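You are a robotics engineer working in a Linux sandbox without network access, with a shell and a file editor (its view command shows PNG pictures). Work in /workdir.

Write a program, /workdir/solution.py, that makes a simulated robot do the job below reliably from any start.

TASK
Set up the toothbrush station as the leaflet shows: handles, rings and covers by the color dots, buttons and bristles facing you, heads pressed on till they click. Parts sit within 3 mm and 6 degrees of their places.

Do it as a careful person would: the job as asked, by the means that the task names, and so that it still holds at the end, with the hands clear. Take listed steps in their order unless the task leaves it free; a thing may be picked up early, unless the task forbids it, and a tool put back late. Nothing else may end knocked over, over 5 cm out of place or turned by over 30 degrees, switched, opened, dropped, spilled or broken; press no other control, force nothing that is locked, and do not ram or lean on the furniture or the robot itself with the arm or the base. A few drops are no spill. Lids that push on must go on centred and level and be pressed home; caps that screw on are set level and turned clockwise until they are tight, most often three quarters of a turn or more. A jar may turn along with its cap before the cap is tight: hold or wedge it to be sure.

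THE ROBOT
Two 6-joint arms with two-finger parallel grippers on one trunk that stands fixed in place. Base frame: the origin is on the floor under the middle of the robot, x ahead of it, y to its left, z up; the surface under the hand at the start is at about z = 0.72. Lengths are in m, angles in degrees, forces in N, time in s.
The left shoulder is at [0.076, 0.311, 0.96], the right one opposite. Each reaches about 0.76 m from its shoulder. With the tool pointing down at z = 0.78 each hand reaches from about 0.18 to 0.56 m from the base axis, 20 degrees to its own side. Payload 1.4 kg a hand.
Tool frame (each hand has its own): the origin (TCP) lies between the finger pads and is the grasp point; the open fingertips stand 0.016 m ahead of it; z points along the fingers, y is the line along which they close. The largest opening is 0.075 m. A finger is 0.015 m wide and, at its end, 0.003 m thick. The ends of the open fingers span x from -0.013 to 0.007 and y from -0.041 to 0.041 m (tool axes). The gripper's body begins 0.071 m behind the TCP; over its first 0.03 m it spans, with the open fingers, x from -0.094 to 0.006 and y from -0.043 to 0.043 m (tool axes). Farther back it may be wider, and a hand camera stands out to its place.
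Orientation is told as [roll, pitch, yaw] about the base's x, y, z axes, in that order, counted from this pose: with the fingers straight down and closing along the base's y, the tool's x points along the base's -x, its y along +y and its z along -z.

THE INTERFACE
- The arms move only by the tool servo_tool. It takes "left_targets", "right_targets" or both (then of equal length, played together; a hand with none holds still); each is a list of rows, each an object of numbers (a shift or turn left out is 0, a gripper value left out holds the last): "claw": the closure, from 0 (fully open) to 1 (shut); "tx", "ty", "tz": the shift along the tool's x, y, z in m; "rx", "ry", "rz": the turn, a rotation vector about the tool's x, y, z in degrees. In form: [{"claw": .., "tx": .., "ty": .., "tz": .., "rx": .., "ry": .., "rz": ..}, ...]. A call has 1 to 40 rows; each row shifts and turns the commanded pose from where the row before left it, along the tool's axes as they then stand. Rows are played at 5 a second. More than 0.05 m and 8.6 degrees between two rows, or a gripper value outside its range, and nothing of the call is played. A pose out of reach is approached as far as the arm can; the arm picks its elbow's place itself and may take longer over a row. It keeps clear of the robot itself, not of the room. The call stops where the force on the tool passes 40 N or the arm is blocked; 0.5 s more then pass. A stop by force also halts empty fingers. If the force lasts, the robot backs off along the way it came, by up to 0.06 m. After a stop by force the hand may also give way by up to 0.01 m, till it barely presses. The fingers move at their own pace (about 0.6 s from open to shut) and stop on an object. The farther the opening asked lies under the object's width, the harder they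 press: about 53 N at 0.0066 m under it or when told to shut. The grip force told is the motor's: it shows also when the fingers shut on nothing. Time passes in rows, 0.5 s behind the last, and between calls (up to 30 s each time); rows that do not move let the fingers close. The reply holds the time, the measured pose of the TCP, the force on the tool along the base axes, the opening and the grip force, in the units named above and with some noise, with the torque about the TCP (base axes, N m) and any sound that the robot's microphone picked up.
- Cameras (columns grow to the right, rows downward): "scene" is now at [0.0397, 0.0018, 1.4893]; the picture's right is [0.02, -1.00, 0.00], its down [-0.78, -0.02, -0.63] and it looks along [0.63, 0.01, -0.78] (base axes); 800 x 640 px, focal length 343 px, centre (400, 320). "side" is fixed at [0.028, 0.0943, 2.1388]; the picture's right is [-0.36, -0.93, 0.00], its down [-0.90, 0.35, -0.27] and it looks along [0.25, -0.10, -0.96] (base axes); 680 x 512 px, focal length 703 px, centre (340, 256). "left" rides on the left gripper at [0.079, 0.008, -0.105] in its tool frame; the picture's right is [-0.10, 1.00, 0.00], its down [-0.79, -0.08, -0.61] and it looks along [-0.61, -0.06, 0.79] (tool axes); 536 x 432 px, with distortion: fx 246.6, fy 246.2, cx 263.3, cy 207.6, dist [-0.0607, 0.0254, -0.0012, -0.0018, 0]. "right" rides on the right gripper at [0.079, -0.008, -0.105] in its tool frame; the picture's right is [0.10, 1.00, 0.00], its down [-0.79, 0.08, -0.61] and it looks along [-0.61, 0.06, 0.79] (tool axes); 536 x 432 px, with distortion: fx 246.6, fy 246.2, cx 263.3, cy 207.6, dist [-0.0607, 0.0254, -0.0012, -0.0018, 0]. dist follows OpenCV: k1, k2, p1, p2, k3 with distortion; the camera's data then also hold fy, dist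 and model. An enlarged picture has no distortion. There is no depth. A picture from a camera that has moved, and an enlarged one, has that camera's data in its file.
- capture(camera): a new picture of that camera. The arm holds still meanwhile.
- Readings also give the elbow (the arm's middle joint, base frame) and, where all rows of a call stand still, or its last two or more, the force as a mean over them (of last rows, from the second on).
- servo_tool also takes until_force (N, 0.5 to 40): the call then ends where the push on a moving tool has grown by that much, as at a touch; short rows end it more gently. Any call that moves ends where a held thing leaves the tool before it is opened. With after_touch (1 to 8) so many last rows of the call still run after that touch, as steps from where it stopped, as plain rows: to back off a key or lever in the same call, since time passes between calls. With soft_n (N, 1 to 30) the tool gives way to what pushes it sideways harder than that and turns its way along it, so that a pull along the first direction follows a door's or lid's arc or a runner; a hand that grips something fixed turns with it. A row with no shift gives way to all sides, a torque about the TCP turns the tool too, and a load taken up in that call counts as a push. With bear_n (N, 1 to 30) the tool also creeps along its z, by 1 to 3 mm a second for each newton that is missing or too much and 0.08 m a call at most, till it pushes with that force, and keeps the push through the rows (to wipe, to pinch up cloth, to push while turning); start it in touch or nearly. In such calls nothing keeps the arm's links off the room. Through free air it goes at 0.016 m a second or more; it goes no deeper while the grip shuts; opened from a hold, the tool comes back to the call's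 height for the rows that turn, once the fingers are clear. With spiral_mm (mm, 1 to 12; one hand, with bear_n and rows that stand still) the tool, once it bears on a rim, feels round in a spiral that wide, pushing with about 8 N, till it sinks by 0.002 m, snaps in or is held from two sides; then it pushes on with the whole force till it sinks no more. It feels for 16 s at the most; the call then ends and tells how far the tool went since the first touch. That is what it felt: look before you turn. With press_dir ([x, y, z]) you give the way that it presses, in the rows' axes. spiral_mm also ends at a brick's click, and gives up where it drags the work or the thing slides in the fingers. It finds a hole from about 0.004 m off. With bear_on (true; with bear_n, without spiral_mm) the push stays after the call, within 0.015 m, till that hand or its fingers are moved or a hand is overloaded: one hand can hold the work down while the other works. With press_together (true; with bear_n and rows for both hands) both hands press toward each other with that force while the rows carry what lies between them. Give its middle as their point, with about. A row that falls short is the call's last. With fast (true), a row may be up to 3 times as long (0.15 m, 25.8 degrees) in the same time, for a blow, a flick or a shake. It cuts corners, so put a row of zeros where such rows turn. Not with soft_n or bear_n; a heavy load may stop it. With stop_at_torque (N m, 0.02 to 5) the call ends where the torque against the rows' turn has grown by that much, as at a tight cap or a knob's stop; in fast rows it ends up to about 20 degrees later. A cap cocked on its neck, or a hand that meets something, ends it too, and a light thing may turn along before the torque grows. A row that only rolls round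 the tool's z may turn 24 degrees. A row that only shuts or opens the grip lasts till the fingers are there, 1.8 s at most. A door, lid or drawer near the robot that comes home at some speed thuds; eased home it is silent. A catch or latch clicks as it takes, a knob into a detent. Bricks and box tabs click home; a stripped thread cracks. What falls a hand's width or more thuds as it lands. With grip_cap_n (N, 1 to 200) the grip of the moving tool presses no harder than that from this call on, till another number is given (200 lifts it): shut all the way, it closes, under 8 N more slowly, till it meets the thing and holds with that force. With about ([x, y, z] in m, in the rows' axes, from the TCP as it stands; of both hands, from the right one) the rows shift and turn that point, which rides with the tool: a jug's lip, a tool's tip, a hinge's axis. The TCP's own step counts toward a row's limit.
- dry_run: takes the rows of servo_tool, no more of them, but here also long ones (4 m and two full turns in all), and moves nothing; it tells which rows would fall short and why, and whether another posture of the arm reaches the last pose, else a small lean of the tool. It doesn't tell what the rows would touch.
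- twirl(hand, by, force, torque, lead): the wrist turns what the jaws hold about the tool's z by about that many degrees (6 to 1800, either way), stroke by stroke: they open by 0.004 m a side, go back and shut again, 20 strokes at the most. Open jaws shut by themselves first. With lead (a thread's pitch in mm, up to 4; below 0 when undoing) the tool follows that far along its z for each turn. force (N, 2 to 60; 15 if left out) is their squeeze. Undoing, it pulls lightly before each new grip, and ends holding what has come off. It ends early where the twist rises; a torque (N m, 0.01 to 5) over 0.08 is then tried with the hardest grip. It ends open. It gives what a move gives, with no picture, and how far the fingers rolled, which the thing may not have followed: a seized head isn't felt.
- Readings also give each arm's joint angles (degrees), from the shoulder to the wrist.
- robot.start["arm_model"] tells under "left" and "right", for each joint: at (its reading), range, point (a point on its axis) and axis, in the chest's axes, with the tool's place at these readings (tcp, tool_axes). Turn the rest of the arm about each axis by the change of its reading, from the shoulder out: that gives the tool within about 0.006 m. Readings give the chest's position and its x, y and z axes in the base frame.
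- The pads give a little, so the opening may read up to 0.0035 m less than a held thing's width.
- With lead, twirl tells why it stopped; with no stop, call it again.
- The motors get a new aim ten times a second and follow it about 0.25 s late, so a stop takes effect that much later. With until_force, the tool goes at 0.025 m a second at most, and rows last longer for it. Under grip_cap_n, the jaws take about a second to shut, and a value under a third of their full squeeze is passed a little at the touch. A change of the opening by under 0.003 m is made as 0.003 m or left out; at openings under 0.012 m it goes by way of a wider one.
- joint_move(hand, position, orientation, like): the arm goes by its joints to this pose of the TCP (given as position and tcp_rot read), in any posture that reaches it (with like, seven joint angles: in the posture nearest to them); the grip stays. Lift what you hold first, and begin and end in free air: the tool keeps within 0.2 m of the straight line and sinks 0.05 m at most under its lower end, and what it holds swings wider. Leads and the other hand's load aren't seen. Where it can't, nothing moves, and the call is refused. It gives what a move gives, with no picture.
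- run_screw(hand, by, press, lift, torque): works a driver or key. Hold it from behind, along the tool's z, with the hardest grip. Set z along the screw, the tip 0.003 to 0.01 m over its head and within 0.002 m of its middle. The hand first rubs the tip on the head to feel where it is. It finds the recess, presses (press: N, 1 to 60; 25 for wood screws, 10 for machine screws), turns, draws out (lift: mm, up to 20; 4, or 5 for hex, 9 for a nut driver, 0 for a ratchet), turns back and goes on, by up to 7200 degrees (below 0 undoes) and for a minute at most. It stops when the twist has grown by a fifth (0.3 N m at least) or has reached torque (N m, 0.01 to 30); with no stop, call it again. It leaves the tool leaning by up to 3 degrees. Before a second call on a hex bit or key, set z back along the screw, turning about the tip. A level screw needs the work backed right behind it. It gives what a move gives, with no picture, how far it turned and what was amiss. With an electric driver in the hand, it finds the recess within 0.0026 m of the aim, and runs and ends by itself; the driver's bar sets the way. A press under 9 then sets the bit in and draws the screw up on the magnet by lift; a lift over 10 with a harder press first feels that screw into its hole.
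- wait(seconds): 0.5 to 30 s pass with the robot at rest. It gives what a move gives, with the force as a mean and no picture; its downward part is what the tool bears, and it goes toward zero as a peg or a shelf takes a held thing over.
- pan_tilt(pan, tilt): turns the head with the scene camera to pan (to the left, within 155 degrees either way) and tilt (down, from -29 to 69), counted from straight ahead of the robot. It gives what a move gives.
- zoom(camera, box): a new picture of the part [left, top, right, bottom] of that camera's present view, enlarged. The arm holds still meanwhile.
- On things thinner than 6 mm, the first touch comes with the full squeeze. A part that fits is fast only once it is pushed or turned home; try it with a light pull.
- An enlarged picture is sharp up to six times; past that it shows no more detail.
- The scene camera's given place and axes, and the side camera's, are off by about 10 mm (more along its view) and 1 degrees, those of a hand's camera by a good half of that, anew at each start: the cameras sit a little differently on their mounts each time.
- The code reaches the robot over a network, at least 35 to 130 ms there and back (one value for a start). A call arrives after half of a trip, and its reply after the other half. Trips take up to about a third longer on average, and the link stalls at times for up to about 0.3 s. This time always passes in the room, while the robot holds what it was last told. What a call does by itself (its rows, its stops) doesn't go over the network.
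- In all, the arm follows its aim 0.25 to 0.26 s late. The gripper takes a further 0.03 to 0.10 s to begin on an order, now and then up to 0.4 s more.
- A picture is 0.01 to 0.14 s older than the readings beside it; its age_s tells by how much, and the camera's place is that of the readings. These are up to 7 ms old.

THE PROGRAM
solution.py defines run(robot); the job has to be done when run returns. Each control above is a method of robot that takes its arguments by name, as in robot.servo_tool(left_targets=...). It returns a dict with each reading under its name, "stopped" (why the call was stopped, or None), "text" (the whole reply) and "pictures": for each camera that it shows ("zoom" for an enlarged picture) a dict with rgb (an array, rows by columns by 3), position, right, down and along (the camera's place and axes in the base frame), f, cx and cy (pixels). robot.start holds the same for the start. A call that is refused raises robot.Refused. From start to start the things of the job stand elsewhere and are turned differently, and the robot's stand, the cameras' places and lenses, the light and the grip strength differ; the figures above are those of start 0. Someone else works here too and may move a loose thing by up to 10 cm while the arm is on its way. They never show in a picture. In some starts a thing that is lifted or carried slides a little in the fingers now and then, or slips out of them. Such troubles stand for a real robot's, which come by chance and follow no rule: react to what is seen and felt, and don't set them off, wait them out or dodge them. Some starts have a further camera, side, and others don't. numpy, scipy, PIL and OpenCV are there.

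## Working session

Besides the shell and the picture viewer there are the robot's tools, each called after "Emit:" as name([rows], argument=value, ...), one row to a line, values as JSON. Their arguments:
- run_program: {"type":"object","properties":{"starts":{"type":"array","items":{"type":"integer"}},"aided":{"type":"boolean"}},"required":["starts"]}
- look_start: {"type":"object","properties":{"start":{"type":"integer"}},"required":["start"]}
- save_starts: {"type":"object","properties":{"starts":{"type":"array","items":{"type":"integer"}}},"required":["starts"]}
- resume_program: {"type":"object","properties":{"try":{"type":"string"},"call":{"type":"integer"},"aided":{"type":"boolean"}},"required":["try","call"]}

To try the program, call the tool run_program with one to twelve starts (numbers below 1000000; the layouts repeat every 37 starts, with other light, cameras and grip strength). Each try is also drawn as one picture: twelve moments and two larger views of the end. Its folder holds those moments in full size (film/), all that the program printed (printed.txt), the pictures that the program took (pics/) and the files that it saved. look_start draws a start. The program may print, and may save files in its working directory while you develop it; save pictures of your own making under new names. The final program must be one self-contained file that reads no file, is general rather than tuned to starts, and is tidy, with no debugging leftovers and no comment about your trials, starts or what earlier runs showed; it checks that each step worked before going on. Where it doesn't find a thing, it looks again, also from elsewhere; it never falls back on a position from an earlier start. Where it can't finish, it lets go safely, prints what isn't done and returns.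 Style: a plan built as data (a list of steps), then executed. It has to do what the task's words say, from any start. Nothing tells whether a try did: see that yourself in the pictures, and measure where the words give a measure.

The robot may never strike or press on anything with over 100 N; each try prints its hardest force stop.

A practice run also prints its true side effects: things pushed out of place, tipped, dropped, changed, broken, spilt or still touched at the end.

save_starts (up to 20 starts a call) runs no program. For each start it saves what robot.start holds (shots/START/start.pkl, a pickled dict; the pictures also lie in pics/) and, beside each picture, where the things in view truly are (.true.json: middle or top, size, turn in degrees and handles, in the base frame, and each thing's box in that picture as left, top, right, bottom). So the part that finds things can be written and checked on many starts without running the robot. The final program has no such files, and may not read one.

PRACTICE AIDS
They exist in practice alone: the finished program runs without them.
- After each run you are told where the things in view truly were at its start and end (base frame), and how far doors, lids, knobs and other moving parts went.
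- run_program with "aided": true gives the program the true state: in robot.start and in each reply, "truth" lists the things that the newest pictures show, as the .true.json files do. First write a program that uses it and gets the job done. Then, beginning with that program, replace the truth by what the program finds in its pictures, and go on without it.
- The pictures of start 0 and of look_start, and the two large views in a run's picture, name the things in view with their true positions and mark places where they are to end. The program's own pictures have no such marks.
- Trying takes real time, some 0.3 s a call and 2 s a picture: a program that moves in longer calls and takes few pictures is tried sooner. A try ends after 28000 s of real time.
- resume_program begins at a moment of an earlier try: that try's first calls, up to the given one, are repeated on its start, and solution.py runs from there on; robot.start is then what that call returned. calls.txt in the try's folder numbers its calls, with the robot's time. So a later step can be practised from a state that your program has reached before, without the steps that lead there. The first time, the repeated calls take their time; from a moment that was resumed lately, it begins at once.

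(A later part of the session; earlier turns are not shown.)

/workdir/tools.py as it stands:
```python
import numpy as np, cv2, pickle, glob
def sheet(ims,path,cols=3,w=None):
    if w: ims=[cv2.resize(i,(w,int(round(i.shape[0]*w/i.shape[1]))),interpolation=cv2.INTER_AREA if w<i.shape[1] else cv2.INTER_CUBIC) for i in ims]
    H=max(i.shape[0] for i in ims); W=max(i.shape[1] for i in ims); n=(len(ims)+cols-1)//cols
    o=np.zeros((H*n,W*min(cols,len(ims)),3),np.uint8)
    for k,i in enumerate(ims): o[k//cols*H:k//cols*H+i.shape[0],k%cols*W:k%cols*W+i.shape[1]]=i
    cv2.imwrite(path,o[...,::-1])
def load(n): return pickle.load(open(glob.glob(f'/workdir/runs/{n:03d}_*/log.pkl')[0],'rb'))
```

View /workdir/start0/pics/000_scene.png

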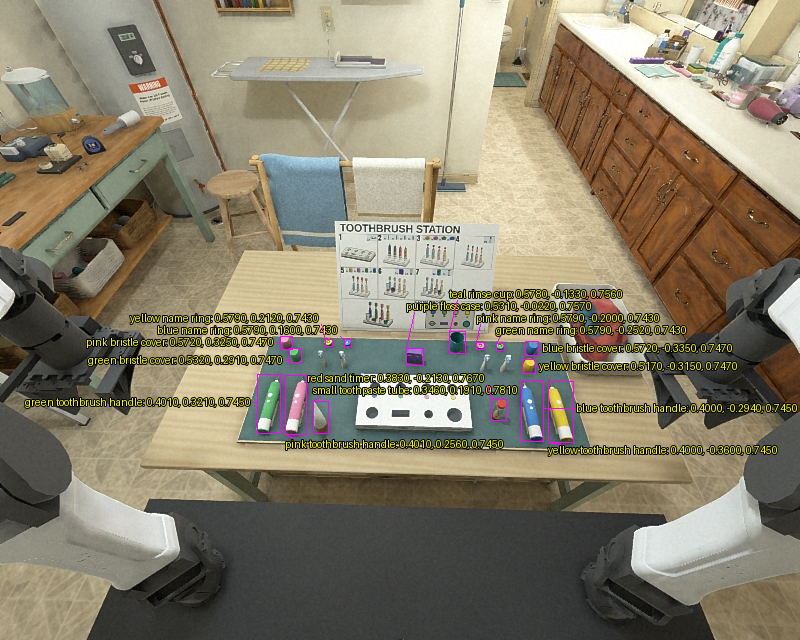

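View /workdir/tmp/starts.png

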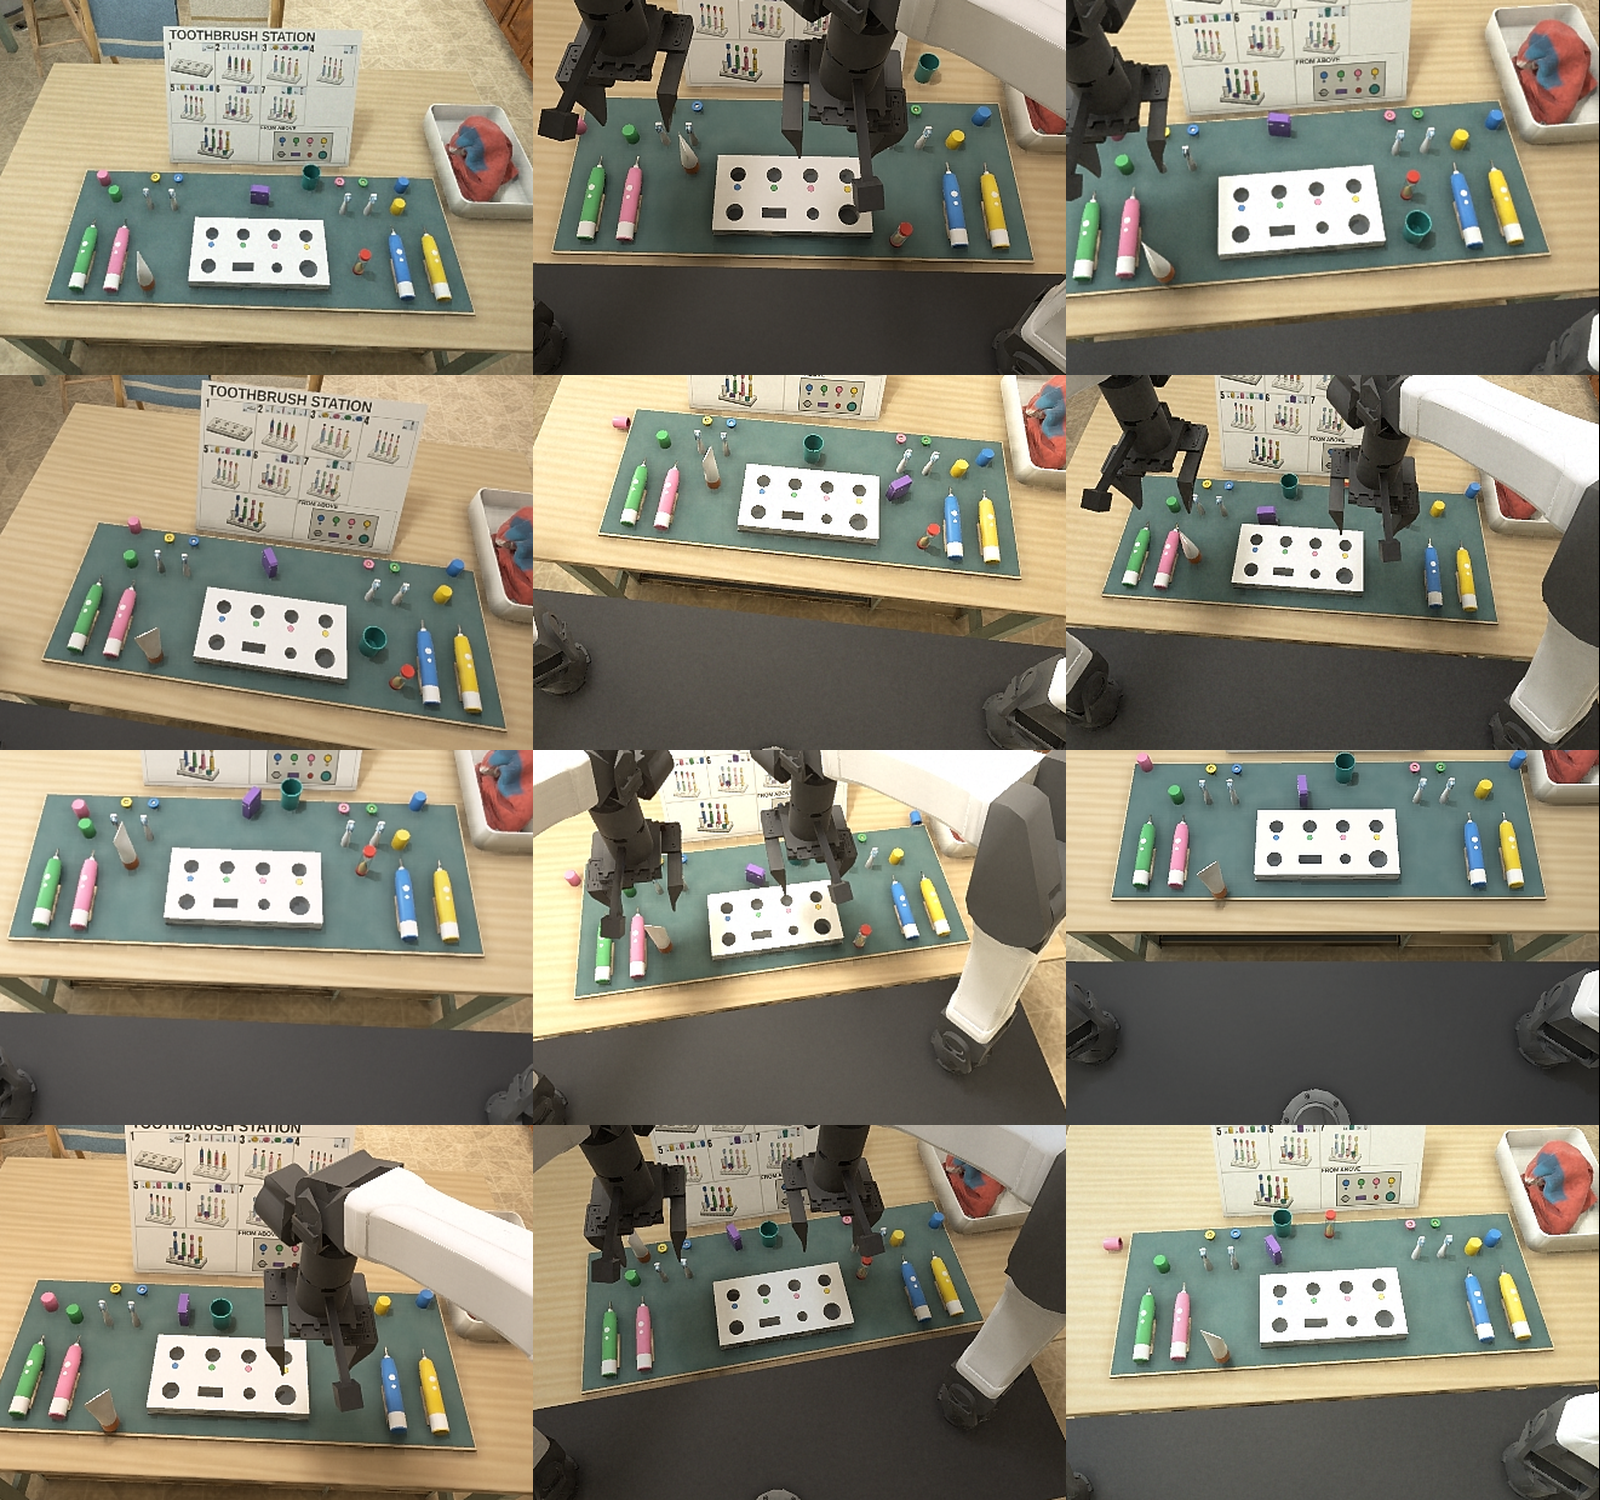

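```bash
cd /workdir && python tmp/layouts.py; cat tmp/hull.py; cat tmp/err1.py; ls runs/008_start0 | head; cat shots/5/pics/000_scene.true.json | head -c 2500
```

```text
== start 0 origin [ 0.4  -0.02] yaw -0.1 cams ['scene', 'right', 'left', 'side'] head head pan, tilt: [1.2, 50.9] L [0.2557, 0.4699, 1.0136] [0.8, 0.3, 0.6] R [0.2666, -0.4538, 0.9862] [-0.6, 0.9, -0.6] scene [0.0397 0.0018 1.4893] 343.0 (640, 800, 3)
    purple case(0.131 -0.002 0.757 y-96 t0); blue cover(0.172 -0.315 0.747 y139 t0); green cover(0.131 0.311 0.747 y0 t0); pink cover(0.171 0.345 0.747 y-90 t0); yellow cover(0.117 -0.295 0.747 y-90 t0); teal cup(0.178 -0.113 0.756 y-176 t0); blue handle(-0.000 -0.275 0.745 y-90 t90); green handle(-0.000 0.341 0.745 y-90 t90); pink handle(0.000 0.276 0.745 y-90 t90); yellow handle(0.000 -0.341 0.745 y-90 t90); blue ring(0.178 0.180 0.743 y-90 t0); green ring(0.179 -0.232 0.743 y-90 t0); pink ring(0.179 -0.180 0.743 y-90 t0); yellow ring(0.178 0.232 0.743 y-90 t0); red timer(-0.017 -0.194 0.767 y-122 t0); small tube(-0.055 0.210 0.781 y-169 t0)
== start 1 origin [ 0.3  -0.02] yaw -0.1 cams ['scene', 'right', 'left', 'side'] head head pan, tilt: [1.0, 63.8] L [0.2894, 0.167, 1.0225] [-0.7, 0.0, -0.4] R [0.2636, -0.0725, 1.0139] [-0.1, -0.9, 1.1] scene [2.2800e-02 1.2000e-03 1.4717e+00] 374.3 (640, 800, 3)
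    purple case(0.194 -0.148 0.757 y-176 t0); blue cover(0.166 -0.351 0.747 y-143 t0); green cover(0.116 0.295 0.747 y-90 t0); pink cover(0.133 0.397 0.747 y92 t0); yellow cover(0.117 -0.295 0.747 y-90 t0); teal cup(0.270 -0.262 0.744 y90 t0); blue handle(-0.000 -0.274 0.745 y-90 t90); green handle(-0.000 0.341 0.745 y-90 t90); pink handle(0.000 0.276 0.745 y-90 t90); yellow handle(0.000 -0.341 0.745 y-90 t90); blue ring(0.178 0.180 0.743 y-90 t0); green ring(0.179 -0.232 0.743 y-90 t0); pink ring(0.179 -0.180 0.743 y-90 t0); yellow ring(0.178 0.232 0.743 y-90 t0); red timer(-0.063 -0.173 0.767 y60 t0); small tube(0.061 0.180 0.781 y-156 t0)
== start 2 origin [ 0.35 -0.02] yaw -0.1 cams ['scene', 'right', 'left', 'side'] head head pan, tilt: [-4.9, 59.1] L [0.3439, 0.1921, 0.9562] [-0.9, 0.0, -0.4] R [0.2673, -0.4556, 0.9534] [0.0, 1.0, -0.7] scene [ 0.0291 -0.0065  1.4776] 403.3 (640, 800, 3)
    purple case(0.166 0.023 0.757 y-102 t0); blue cover(0.152 -0.368 0.747 y-169 t0); green cover(0.116 0.295 0.747 y-90 t0); pink cover(0.186 0.319 0.747 y68 t0); yellow cover(0.117 -0.295 0.747 y-90 t0); teal cup(-0.041 -0.182 0.756 y95 t0); red timer(0.027 -0.184 0.767 y97 t0); small tube(-0.072 0.217 0.781 y-147 t0)
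== start 3 origin [ 0.35 -0.02] yaw -0.1 cams ['scene', 'right', 'left', 'side'] head head pan, tilt: [7.5, 53.4] L [0.2577, 0.4669, 1.0104] [0.5, 0.4, 0.6] R [0.2663, -0.4584, 0.9527] [-0.2, 1.0, -0.8] scene [0.036  0.0108 1.4855] 349.2 (640, 800, 3)
    purple case(0.143 0.019 0.757 y-152 t0); blue cover(0.195 -0.353 0.747 y47 t0); green cover(0.116 0.295 0.747 y-90 t0); pink cover(0.196 0.311 0.747 y144 t0); yellow cover(0.131 -0.319 0.747 y-168 t0); teal cup(0.012 -0.175 0.756 y156 t0); red timer(-0.045 -0.219 0.767 y-94 t0); small tube(-0.058 0.201 0.781 y-54 t0)
== start 4 origin [ 0.4  -0.02] yaw -0.0 cams ['scene', 'right', 'left', 'side'] head head pan, tilt: [7.0, 64.6] L [0.2553, 0.4714, 0.999] [-0.3, 0.3, 0.7] R [0.2714, -0.453, 0.9531] [-0.1, 0.8, -0.7] scene [0.0212 0.0082 1.4708] 346.9 (640, 800, 3)
    purple case(0.053 -0.170 0.757 y123 t0); blue cover(0.149 -0.349 0.747 y38 t0); green cover(0.120 0.313 0.747 y7 t0); pink cover(0.162 0.420 0.732 y-180 t90); yellow cover(0.117 -0.295 0.747 y-90 t0); teal cup(0.122 0.003 0.756 y59 t0); red timer(-0.047 -0.219 0.767 y148 t0); small tube(0.039 0.195 0.781 y165 t0)
== start 5 origin [0.35 0.03] yaw -0.1 cams ['scene', 'right', 'left', 'side'] head head pan, tilt: [4.7, 60.4] L [0.3228, 0.228, 0.9862] [-0.4, -0.2, -0.4] R [0.3189, -0.088, 0.9561] [0.9, 0.3, 0.7] scene [0.0274 0.0061 1.4759] 314.5 (640, 800, 3)
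    purple case(0.097 0.079 0.757 y97 t0); blue cover(0.203 -0.384 0.747 y162 t0); green cover(0.116 0.295 0.747 y-90 t0); pink cover(0.191 0.426 0.732 y1 t90); yellow cover(0.148 -0.298 0.747 y159 t0); teal cup(0.175 0.037 0.756 y-176 t0); red timer(0.232 -0.096 0.757 y109 t45); small tube(0.000 0.224 0.781 y38 t0)
== start 6 origin [0.4  0.03] yaw -0.1 cams ['scene', 'right', 'left', 'side'] head head pan, tilt: [2.6, 65.4] L [0.2943, 0.557, 0.9556] [1.0, -0.2, 0.9] R [0.2797, -0.4356, 0.9514] [0.0, 1.4, -0.7] scene [0.0204 0.0031 1.4699] 387.8 (640, 800, 3)
    purple case(0.176 -0.007 0.757 y-33 t0); blue cover(0.197 -0.319 0.747 y-35 t0); green cover(0.116 0.295 0.747 y-90 t0); pink cover(0.157 0.315 0.747 y-73 t0); yellow cover(0.112 -0.278 0.747 y8 t0); teal cup(0.195 -0.079 0.756 y-54 t0); red timer(0.054 -0.206 0.767 y-14 t0); small tube(0.055 0.207 0.781 y168 t0)
== start 7 origin [ 0.35 -0.07] yaw -0.1 cams ['scene', 'right', 'left', 'side'] head head pan, tilt: [-9.4, 62.4] L [0.3073, 0.1298, 0.9553] [-0.4, -0.2, -0.8] R [0.3108, -0.1133, 0.9554] [0.8, 0.4, 0.9] scene [ 0.0238 -0.0116  1.4735] 327.7 (640, 800, 3)
    purple case(0.106 0.025 0.757 y-123 t0); blue cover(0.223 -0.380 0.732 y85 t90); green cover(0.116 0.295 0.747 y-90 t0); pink cover(0.167 0.420 0.735 y-148 t0); yellow cover(0.117 -0.295 0.747 y-90 t0); teal cup(0.150 -0.072 0.756 y-96 t0); red timer(-0.063 -0.165 0.767 y40 t0); small tube(-0.016 0.224 0.781 y-105 t0)
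== start 8 origin [ 0.4  -0.02] yaw -0.1 cams ['scene', 'right', 'left', 'side'] head head pan, tilt: [-0.1, 67.9] L [0.3156, 0.5331, 0.9557] [0.8, -0.7, 0.8] R [0.2699, -0.4547, 0.9958] [-0.6, 0.2, -0.7] scene [ 1.6800e-02 -2.0000e-04  1.4671e+00] 366.4 (640, 800, 3)
    purple case(0.116 0.045 0.757 y5 t0); blue cover(0.194 -0.387 0.747 y114 t0); green cover(0.116 0.295 0.747 y-90 t0); pink cover(0.193 0.369 0.747 y-4 t0); yellow cover(0.125 -0.309 0.747 y-167 t0); teal cup(0.167 -0.037 0.756 y79 t0); red timer(0.275 -0.255 0.755 y-120 t0); small tube(-0.079 0.197 0.781 y-52 t0)
== start 9 origin [0.4  0.03] yaw -0.1 cams ['scene', 'right', 'left', 'side'] head head pan, tilt: [1.7, 52.0] L [0.2382, 0.4898, 0.9831] [0.5, 0.4, 0.7] R [0.3217, -0.0847, 0.9557] [-0.2, -0.3, 1.0] scene [0.0384 0.0025 1.4876] 386.6 (640, 800, 3)
    purple case(0.128 0.091 0.757 y0 t0); blue cover(0.180 -0.365 0.747 y-147 t0); green cover(0.116 0.295 0.747 y-90 t0); pink cover(0.140 0.349 0.747 y-90 t0); yellow cover(0.161 -0.282 0.747 y162 t0); teal cup(0.119 0.022 0.756 y70 t0); red timer(0.184 -0.100 0.767 y149 t0); small tube(-0.076 0.190 0.781 y130 t0)
== start 10 origin [ 0.3  -0.07] yaw -0.1 cams ['scene', 'right', 'left', 'side'] head head pan, tilt: [-9.5, 63.6] L [0.3102, 0.1208, 0.9952] [-0.2, 0.1, -0.9] R [0.3001, -0.1403, 0.9799] [0.6, 0.4, 0.7] scene [ 0.0222 -0.0115  1.472 ] 323.4 (640, 800, 3)
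    purple case(0.170 0.075 0.757 y22 t0); blue cover(0.141 -0.375 0.747 y171 t0); green cover(0.116 0.295 0.747 y-90 t0); pink cover(0.156 0.337 0.747 y-63 t0); yellow cover(0.113 -0.275 0.747 y101 t0); teal cup(0.163 0.000 0.756 y-135 t0); red timer(0.048 -0.178 0.767 y103 t0); small tube(0.169 0.274 0.781 y-10 t0)
== start 11 origin [ 0.35 -0.07] yaw -0.1 cams ['scene', 'right', 'left', 'side'] head head pan, tilt: [-3.4, 61.1] L [0.2719, 0.4515, 1.0162] [0.6, 0.4, 0.6] R [0.2507, -0.4734, 0.9997] [-0.9, 0.1, -0.8] scene [ 0.0265 -0.0043  1.475 ] 360.1 (640, 800, 3)
    purple case(0.127 0.103 0.757 y-153 t0); blue cover(0.134 -0.339 0.747 y12 t0); green cover(0.115 0.322 0.747 y140 t0); pink cover(0.177 0.432 0.733 y2 t90); yellow cover(0.117 -0.295 0.747 y-90 t0); teal cup(0.186 0.083 0.756 y97 t0); red timer(0.173 -0.012 0.767 y-116 t0); small tube(-0.068 0.201 0.781 y-114 t0)
import sys; sys.path.insert(0,'/workdir')
from cal0 import *; from tools import *
L=load(5); C=pickle.load(open('tmp/cams4.pkl','rb')); cams={'scene':C[4][0],'side':C[5][0]}
bg={l['cam']:l['pic']['rgb'].astype(np.float32) for l in L if l['tag']=='bg'}
ax=[np.arange(-.11,.11,.0015),np.arange(-.09,.09,.0015),np.arange(-.2,.03,.0015)]
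G=np.stack(np.meshgrid(*ax,indexing='ij'),-1).reshape(-1,3).astype(np.float32); out=[]
for tag in('grip0','grip1'):
    cnt=np.zeros(len(G),np.int8)
    for l in L:
        if l['tag']!=tag: continue
        v=View(l['pic'],cams[l['cam']]); im=cv2.GaussianBlur(v.img,(0,0),.8); b=cv2.GaussianBlur(bg[l['cam']],(0,0),.8)
        gain=np.median(im/(b+1)); ch=(im.max(2)-im.min(2))
        fg=((ch<14)&(im.max(2)<125))|((ch<22)&(im.min(2)>125)&((b.max(2)-b.min(2)>22)|(abs(im/gain-b).max(2)>25)))
        fg=cv2.morphologyEx(fg.astype(np.uint8),cv2.MORPH_CLOSE,np.ones((5,5),np.uint8))
        k=np.flatnonzero(cnt<3); u=np.round(v.proj(tf(true_tool('left',read(l['read'],'left')),G[k]))).astype(int)
        ins=(u[:,0]>=0)&(u[:,1]>=0)&(u[:,0]<v.W)&(u[:,1]<v.H); cnt[k[ins]]+=fg[u[ins,1],u[ins,0]]==0
    O=(cnt<3).reshape(*[len(a) for a in ax]); np.save('tmp/%s.npy'%tag,O)
    for a in range(3):
        p=O.sum(a); im=cv2.resize(np.where(p>0,200-np.minimum(p*2,150),255).astype(np.uint8),None,fx=3,fy=3,interpolation=0); im=np.dstack([im]*3).copy()
        r,c=[ax[i] for i in range(3) if i!=a]
        for t in np.arange(-.2,.11,.02):
            y=int((t-r[0])/.0005+1.5); x=int((t-c[0])/.0005+1.5); col=(255,0,0) if abs(t)<1e-6 else (150,200,255)
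            cv2.line(im,(0,y),(999,y),col,1); cv2.line(im,(x,0),(x,999),col,1); cv2.putText(im,'%d'%round(t*1e3),(0,y),0,.35,(0,0,0)); cv2.putText(im,'%d'%round(t*1e3),(x,10),0,.35,(0,0,0))
        out.append(im)
sheet(out,'tmp/a.png',3)
import sys; sys.path.insert(0,'/workdir')
from vis import *; from tools import *
np.set_printoptions(suppress=True,linewidth=200)
L=load(4); C=pickle.load(open('tmp/cams4.pkl','rb'))
def grav(h,q):
    F=frames(h,q); s=SG[h]
    ms=[(1,1.2,[0,0,.132]),(2,1.0,[-.05,0,.12]),(3,.45,[0,0,.05]),(4,.35,[0,0,.03]),(5,.6,[0.003,0,.08])]
    ax=[-s*F[0][:3,2],F[1][:3,1],F[2][:3,1],F[3][:3,1],-s*F[4][:3,0],-s*F[5][:3,2]]
    return np.array([sum(ax[j]@np.cross(tf(F[i],c)-F[j][:3,3],[0,0,-9.81*m]) for i,m,c in ms if i>=j) for j in range(6)])
for h in SG:
    I=[i for i in C if L[i]['tag']=='calz' and L[i]['cam']==h]
    mount=np.mean([inv(read(L[i]['read'],h))@View(L[i]['pic']).M0 for i in I],0); mount[:3,:3]=Rot.from_matrix(mount[:3,:3]).as_matrix()
    Q=np.array([ik(h,read(L[i]['read'],h)) for i in I]); Qc=np.array([ik(h,L[i]['cmd'][h]) for i in I]); G=np.array([grav(h,q) for q in Q])
    for mode in ('off','off+grav','off+grav+sign','off+grav+dir'):
        def res(x):
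            W=T(rv(x[24:27]*D),np.array([.4,-.02,.757])+x[27:30]/1e3)@T(None,[-.4,.02,-.757]); m=mount@ex(np.r_[x[:3]/1e3,x[3:6]*D]); o=[]
            for k,i in enumerate(I):
                dq=x[6:12]+('grav' in mode)*x[12:18]*G[k]+('sign' in mode)*x[18:24]*np.sign(G[k])+('dir' in mode)*x[18:24]*np.sign(Qc[k]-Q[k])
                P=T(None,[.079,0,-.105]); e=inv(fk(h,Q[k]+dq)@m)@W@C[i][0]; o+=[e[:3,3]*1e3,lg(e[:3,:3])/D*4]
            return np.r_[np.concatenate(o),x[:24]*.02,x[24:27]*20,x[27:29]*1,x[29]*.02]
        r=least_squares(res,np.zeros(30)); x=r.x.round(2); e=r.fun[:6*len(I)].reshape(-1,6)
        print(h,mode,'rms',(e.std(0)/[1,1,1,4,4,4]).round(2),'\n  mount',x[:6],'off',x[6:12],'k',x[12:18],'b',x[18:24],'W',x[24:])
    print('cmd-read', (Qc-Q).mean(0).round(2),np.abs(Qc-Q).mean(0).round(2),np.abs(Qc-Q).max(0).round(2)); print('grav',G.mean(0).round(2),G.std(0).round(2))
calls.txt
film
film.png
log.pkl
pics
printed.txt
solution.py
{"time_s": 0.0, "things": [{"name": "blue toothbrush handle", "centre": [0.35, -0.244, 0.745], "size": [0.026, 0.026, 0.147], "yaw": -90.0, "tilt": 90, "foot_top_z": [0.731, 0.759], "box": [496, 331, 511, 387]}, {"name": "blue name ring", "centre": [0.529, 0.21, 0.743], "size": [0.02, 0.02, 0.006], "yaw": -90.0, "tilt": 0, "foot_top_z": [0.74, 0.746], "box": [331, 285, 338, 292]}, {"name": "blue bristle cover", "centre": [0.553, -0.354, 0.747], "size": [0.025, 0.025, 0.031], "yaw": 162.0, "tilt": 0, "foot_top_z": [0.732, 0.763], "box": [529, 286, 542, 299]}, {"name": "green toothbrush handle", "centre": [0.351, 0.371, 0.745], "size": [0.026, 0.026, 0.147], "yaw": -90.0, "tilt": 90, "foot_top_z": [0.731, 0.759], "box": [246, 317, 270, 370]}, {"name": "green name ring", "centre": [0.529, -0.202, 0.743], "size": [0.02, 0.02, 0.006],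 "yaw": -90.0, "tilt": 0, "foot_top_z": [0.74, 0.746]}, {"name": "green bristle cover", "centre": [0.467, 0.325, 0.747], "size": [0.025, 0.025, 0.031], "yaw": -90.0, "tilt": 0, "foot_top_z": [0.732, 0.763], "box": [283, 297, 295, 311]}, {"name": "pink toothbrush handle", "centre": [0.351, 0.306, 0.745], "size": [0.026, 0.026, 0.147], "yaw": -90.0, "tilt": 90, "foot_top_z": [0.731, 0.759], "box": [272, 318, 294, 372]}, {"name": "pink name ring", "centre": [0.529, -0.15, 0.743], "size": [0.02, 0.02, 0.006], "yaw": -90.0, "tilt": 0, "foot_top_z": [0.74, 0.746]}, {"name": "pink bristle cover", "centre": [0.542, 0.456, 0.732], "size": [0.025, 0.025, 0.031], "yaw": 1.0, "tilt": 90, "foot_top_z": [0.717, 0.748]}, {"name": "yellow toothbrush handle", "centre": [0.35, -0.31, 0.745], "size": [0.026, 0.026, 0.147], "yaw": -90.0, "tilt": 90, "foot_top_z": [0.732, 0.758], "box": [523, 332, 540, 389]}, {"name": "yellow name ring", "centre": [0.529, 0.262, 0.743], "size": [0.02, 0.02, 0.006], "yaw": -90.0, "tilt": 0, "foot_top_z": [0.74, 0.746], "box": [313, 284, 320, 291]}, {"name": "yellow bristle cover", "centre": [0.498, -0.268, 0.747], "size": [0.025, 0.025, 0.031], "yaw": 159.0, "tilt": 0, "foot_top_z": [0.732, 0.763], "box": [501, 301, 513, 314]}, {"name": "small toothpaste tube", "centre": [0.351, 0.254, 0.781], "size": [0.041, 0.028, 0.099], "yaw": 38.0, "tilt": 0, "foot_top_z": [0.732, 0.831], "box": [293, 324, 312, 351]}, {"name": "purple floss case", "centre": [0.448, 0.109, 0.757], "size": [0.04, 0.016, 0.05], "yaw": 97.0, "tilt": 0, "foot_top_z": [0.732, 0.782], "box": [358, 305, 374, 320]}, {"name": "red sand timer", "centre": [0.5
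```

```bash
cd /workdir && cat > tmp/a.py <<'E'
import sys; sys.path.insert(0,'/workdir')
from tools import *
L=load(8)
for i,l in enumerate(L): print(i,l['cam'],l['tag'],end=' | ')
sheet([L[i]['pic']['rgb'] for i in range(35,56)],'tmp/a.png',5,380)
sheet([L[i]['pic']['rgb'] for i in range(56,len(L))],'tmp/b.png',5,380)
E
python tmp/a.py
```

```text
0 scene start | 1 right start | 2 left start | 3 side start | 4 right wide | 5 right h1 | 6 right green_ring | 7 right yellow_cover | 8 right teal_cup | 9 right wide | 10 right h2 | 11 right green_ring | 12 right teal_cup | 13 right purple_case | 14 right wide | 15 right h1 | 16 right pink_ring | 17 right teal_cup | 18 right yellow_cover | 19 right wide | 20 right yellow_handle | 21 right blue_handle | 22 right tip | 23 right foot | 24 right wide | 25 right yellow_handle | 26 right tip | 27 right wide | 28 right teal_cup | 29 right purple_case | 30 right wide | 31 right purple_case | 32 right wide | 33 right red_timer | 34 right st | 35 right ring_pre | 36 right ring_at | 37 right ring_held | 38 left ring_under | 39 left ring_under | 40 left ring_under | 41 left ring_under | 42 right cover_pre | 43 right cover_at | 44 right cover_held | 45 left cover_under | 46 left cover_under | 47 left cover_under | 48 left cover_under | 49 right head_pre | 50 right head_at | 51 right head_held | 52 left head_under | 53 left head_under | 54 left head_under | 55 left head_under | 56 left fing0 | 57 left fing0 | 58 scene fing0 | 59 left fing0 | 60 scene fing0 | 61 left fing0 | 62 scene fing0 | 63 left fing0 | 64 scene fing0 | 65 left fing1 | 66 left fing1 | 67 scene fing1 | 68 left fing1 | 69 scene fing1 | 70 left fing1 | 71 scene fing1 | 72 left fing1 | 73 scene fing1 | 
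```

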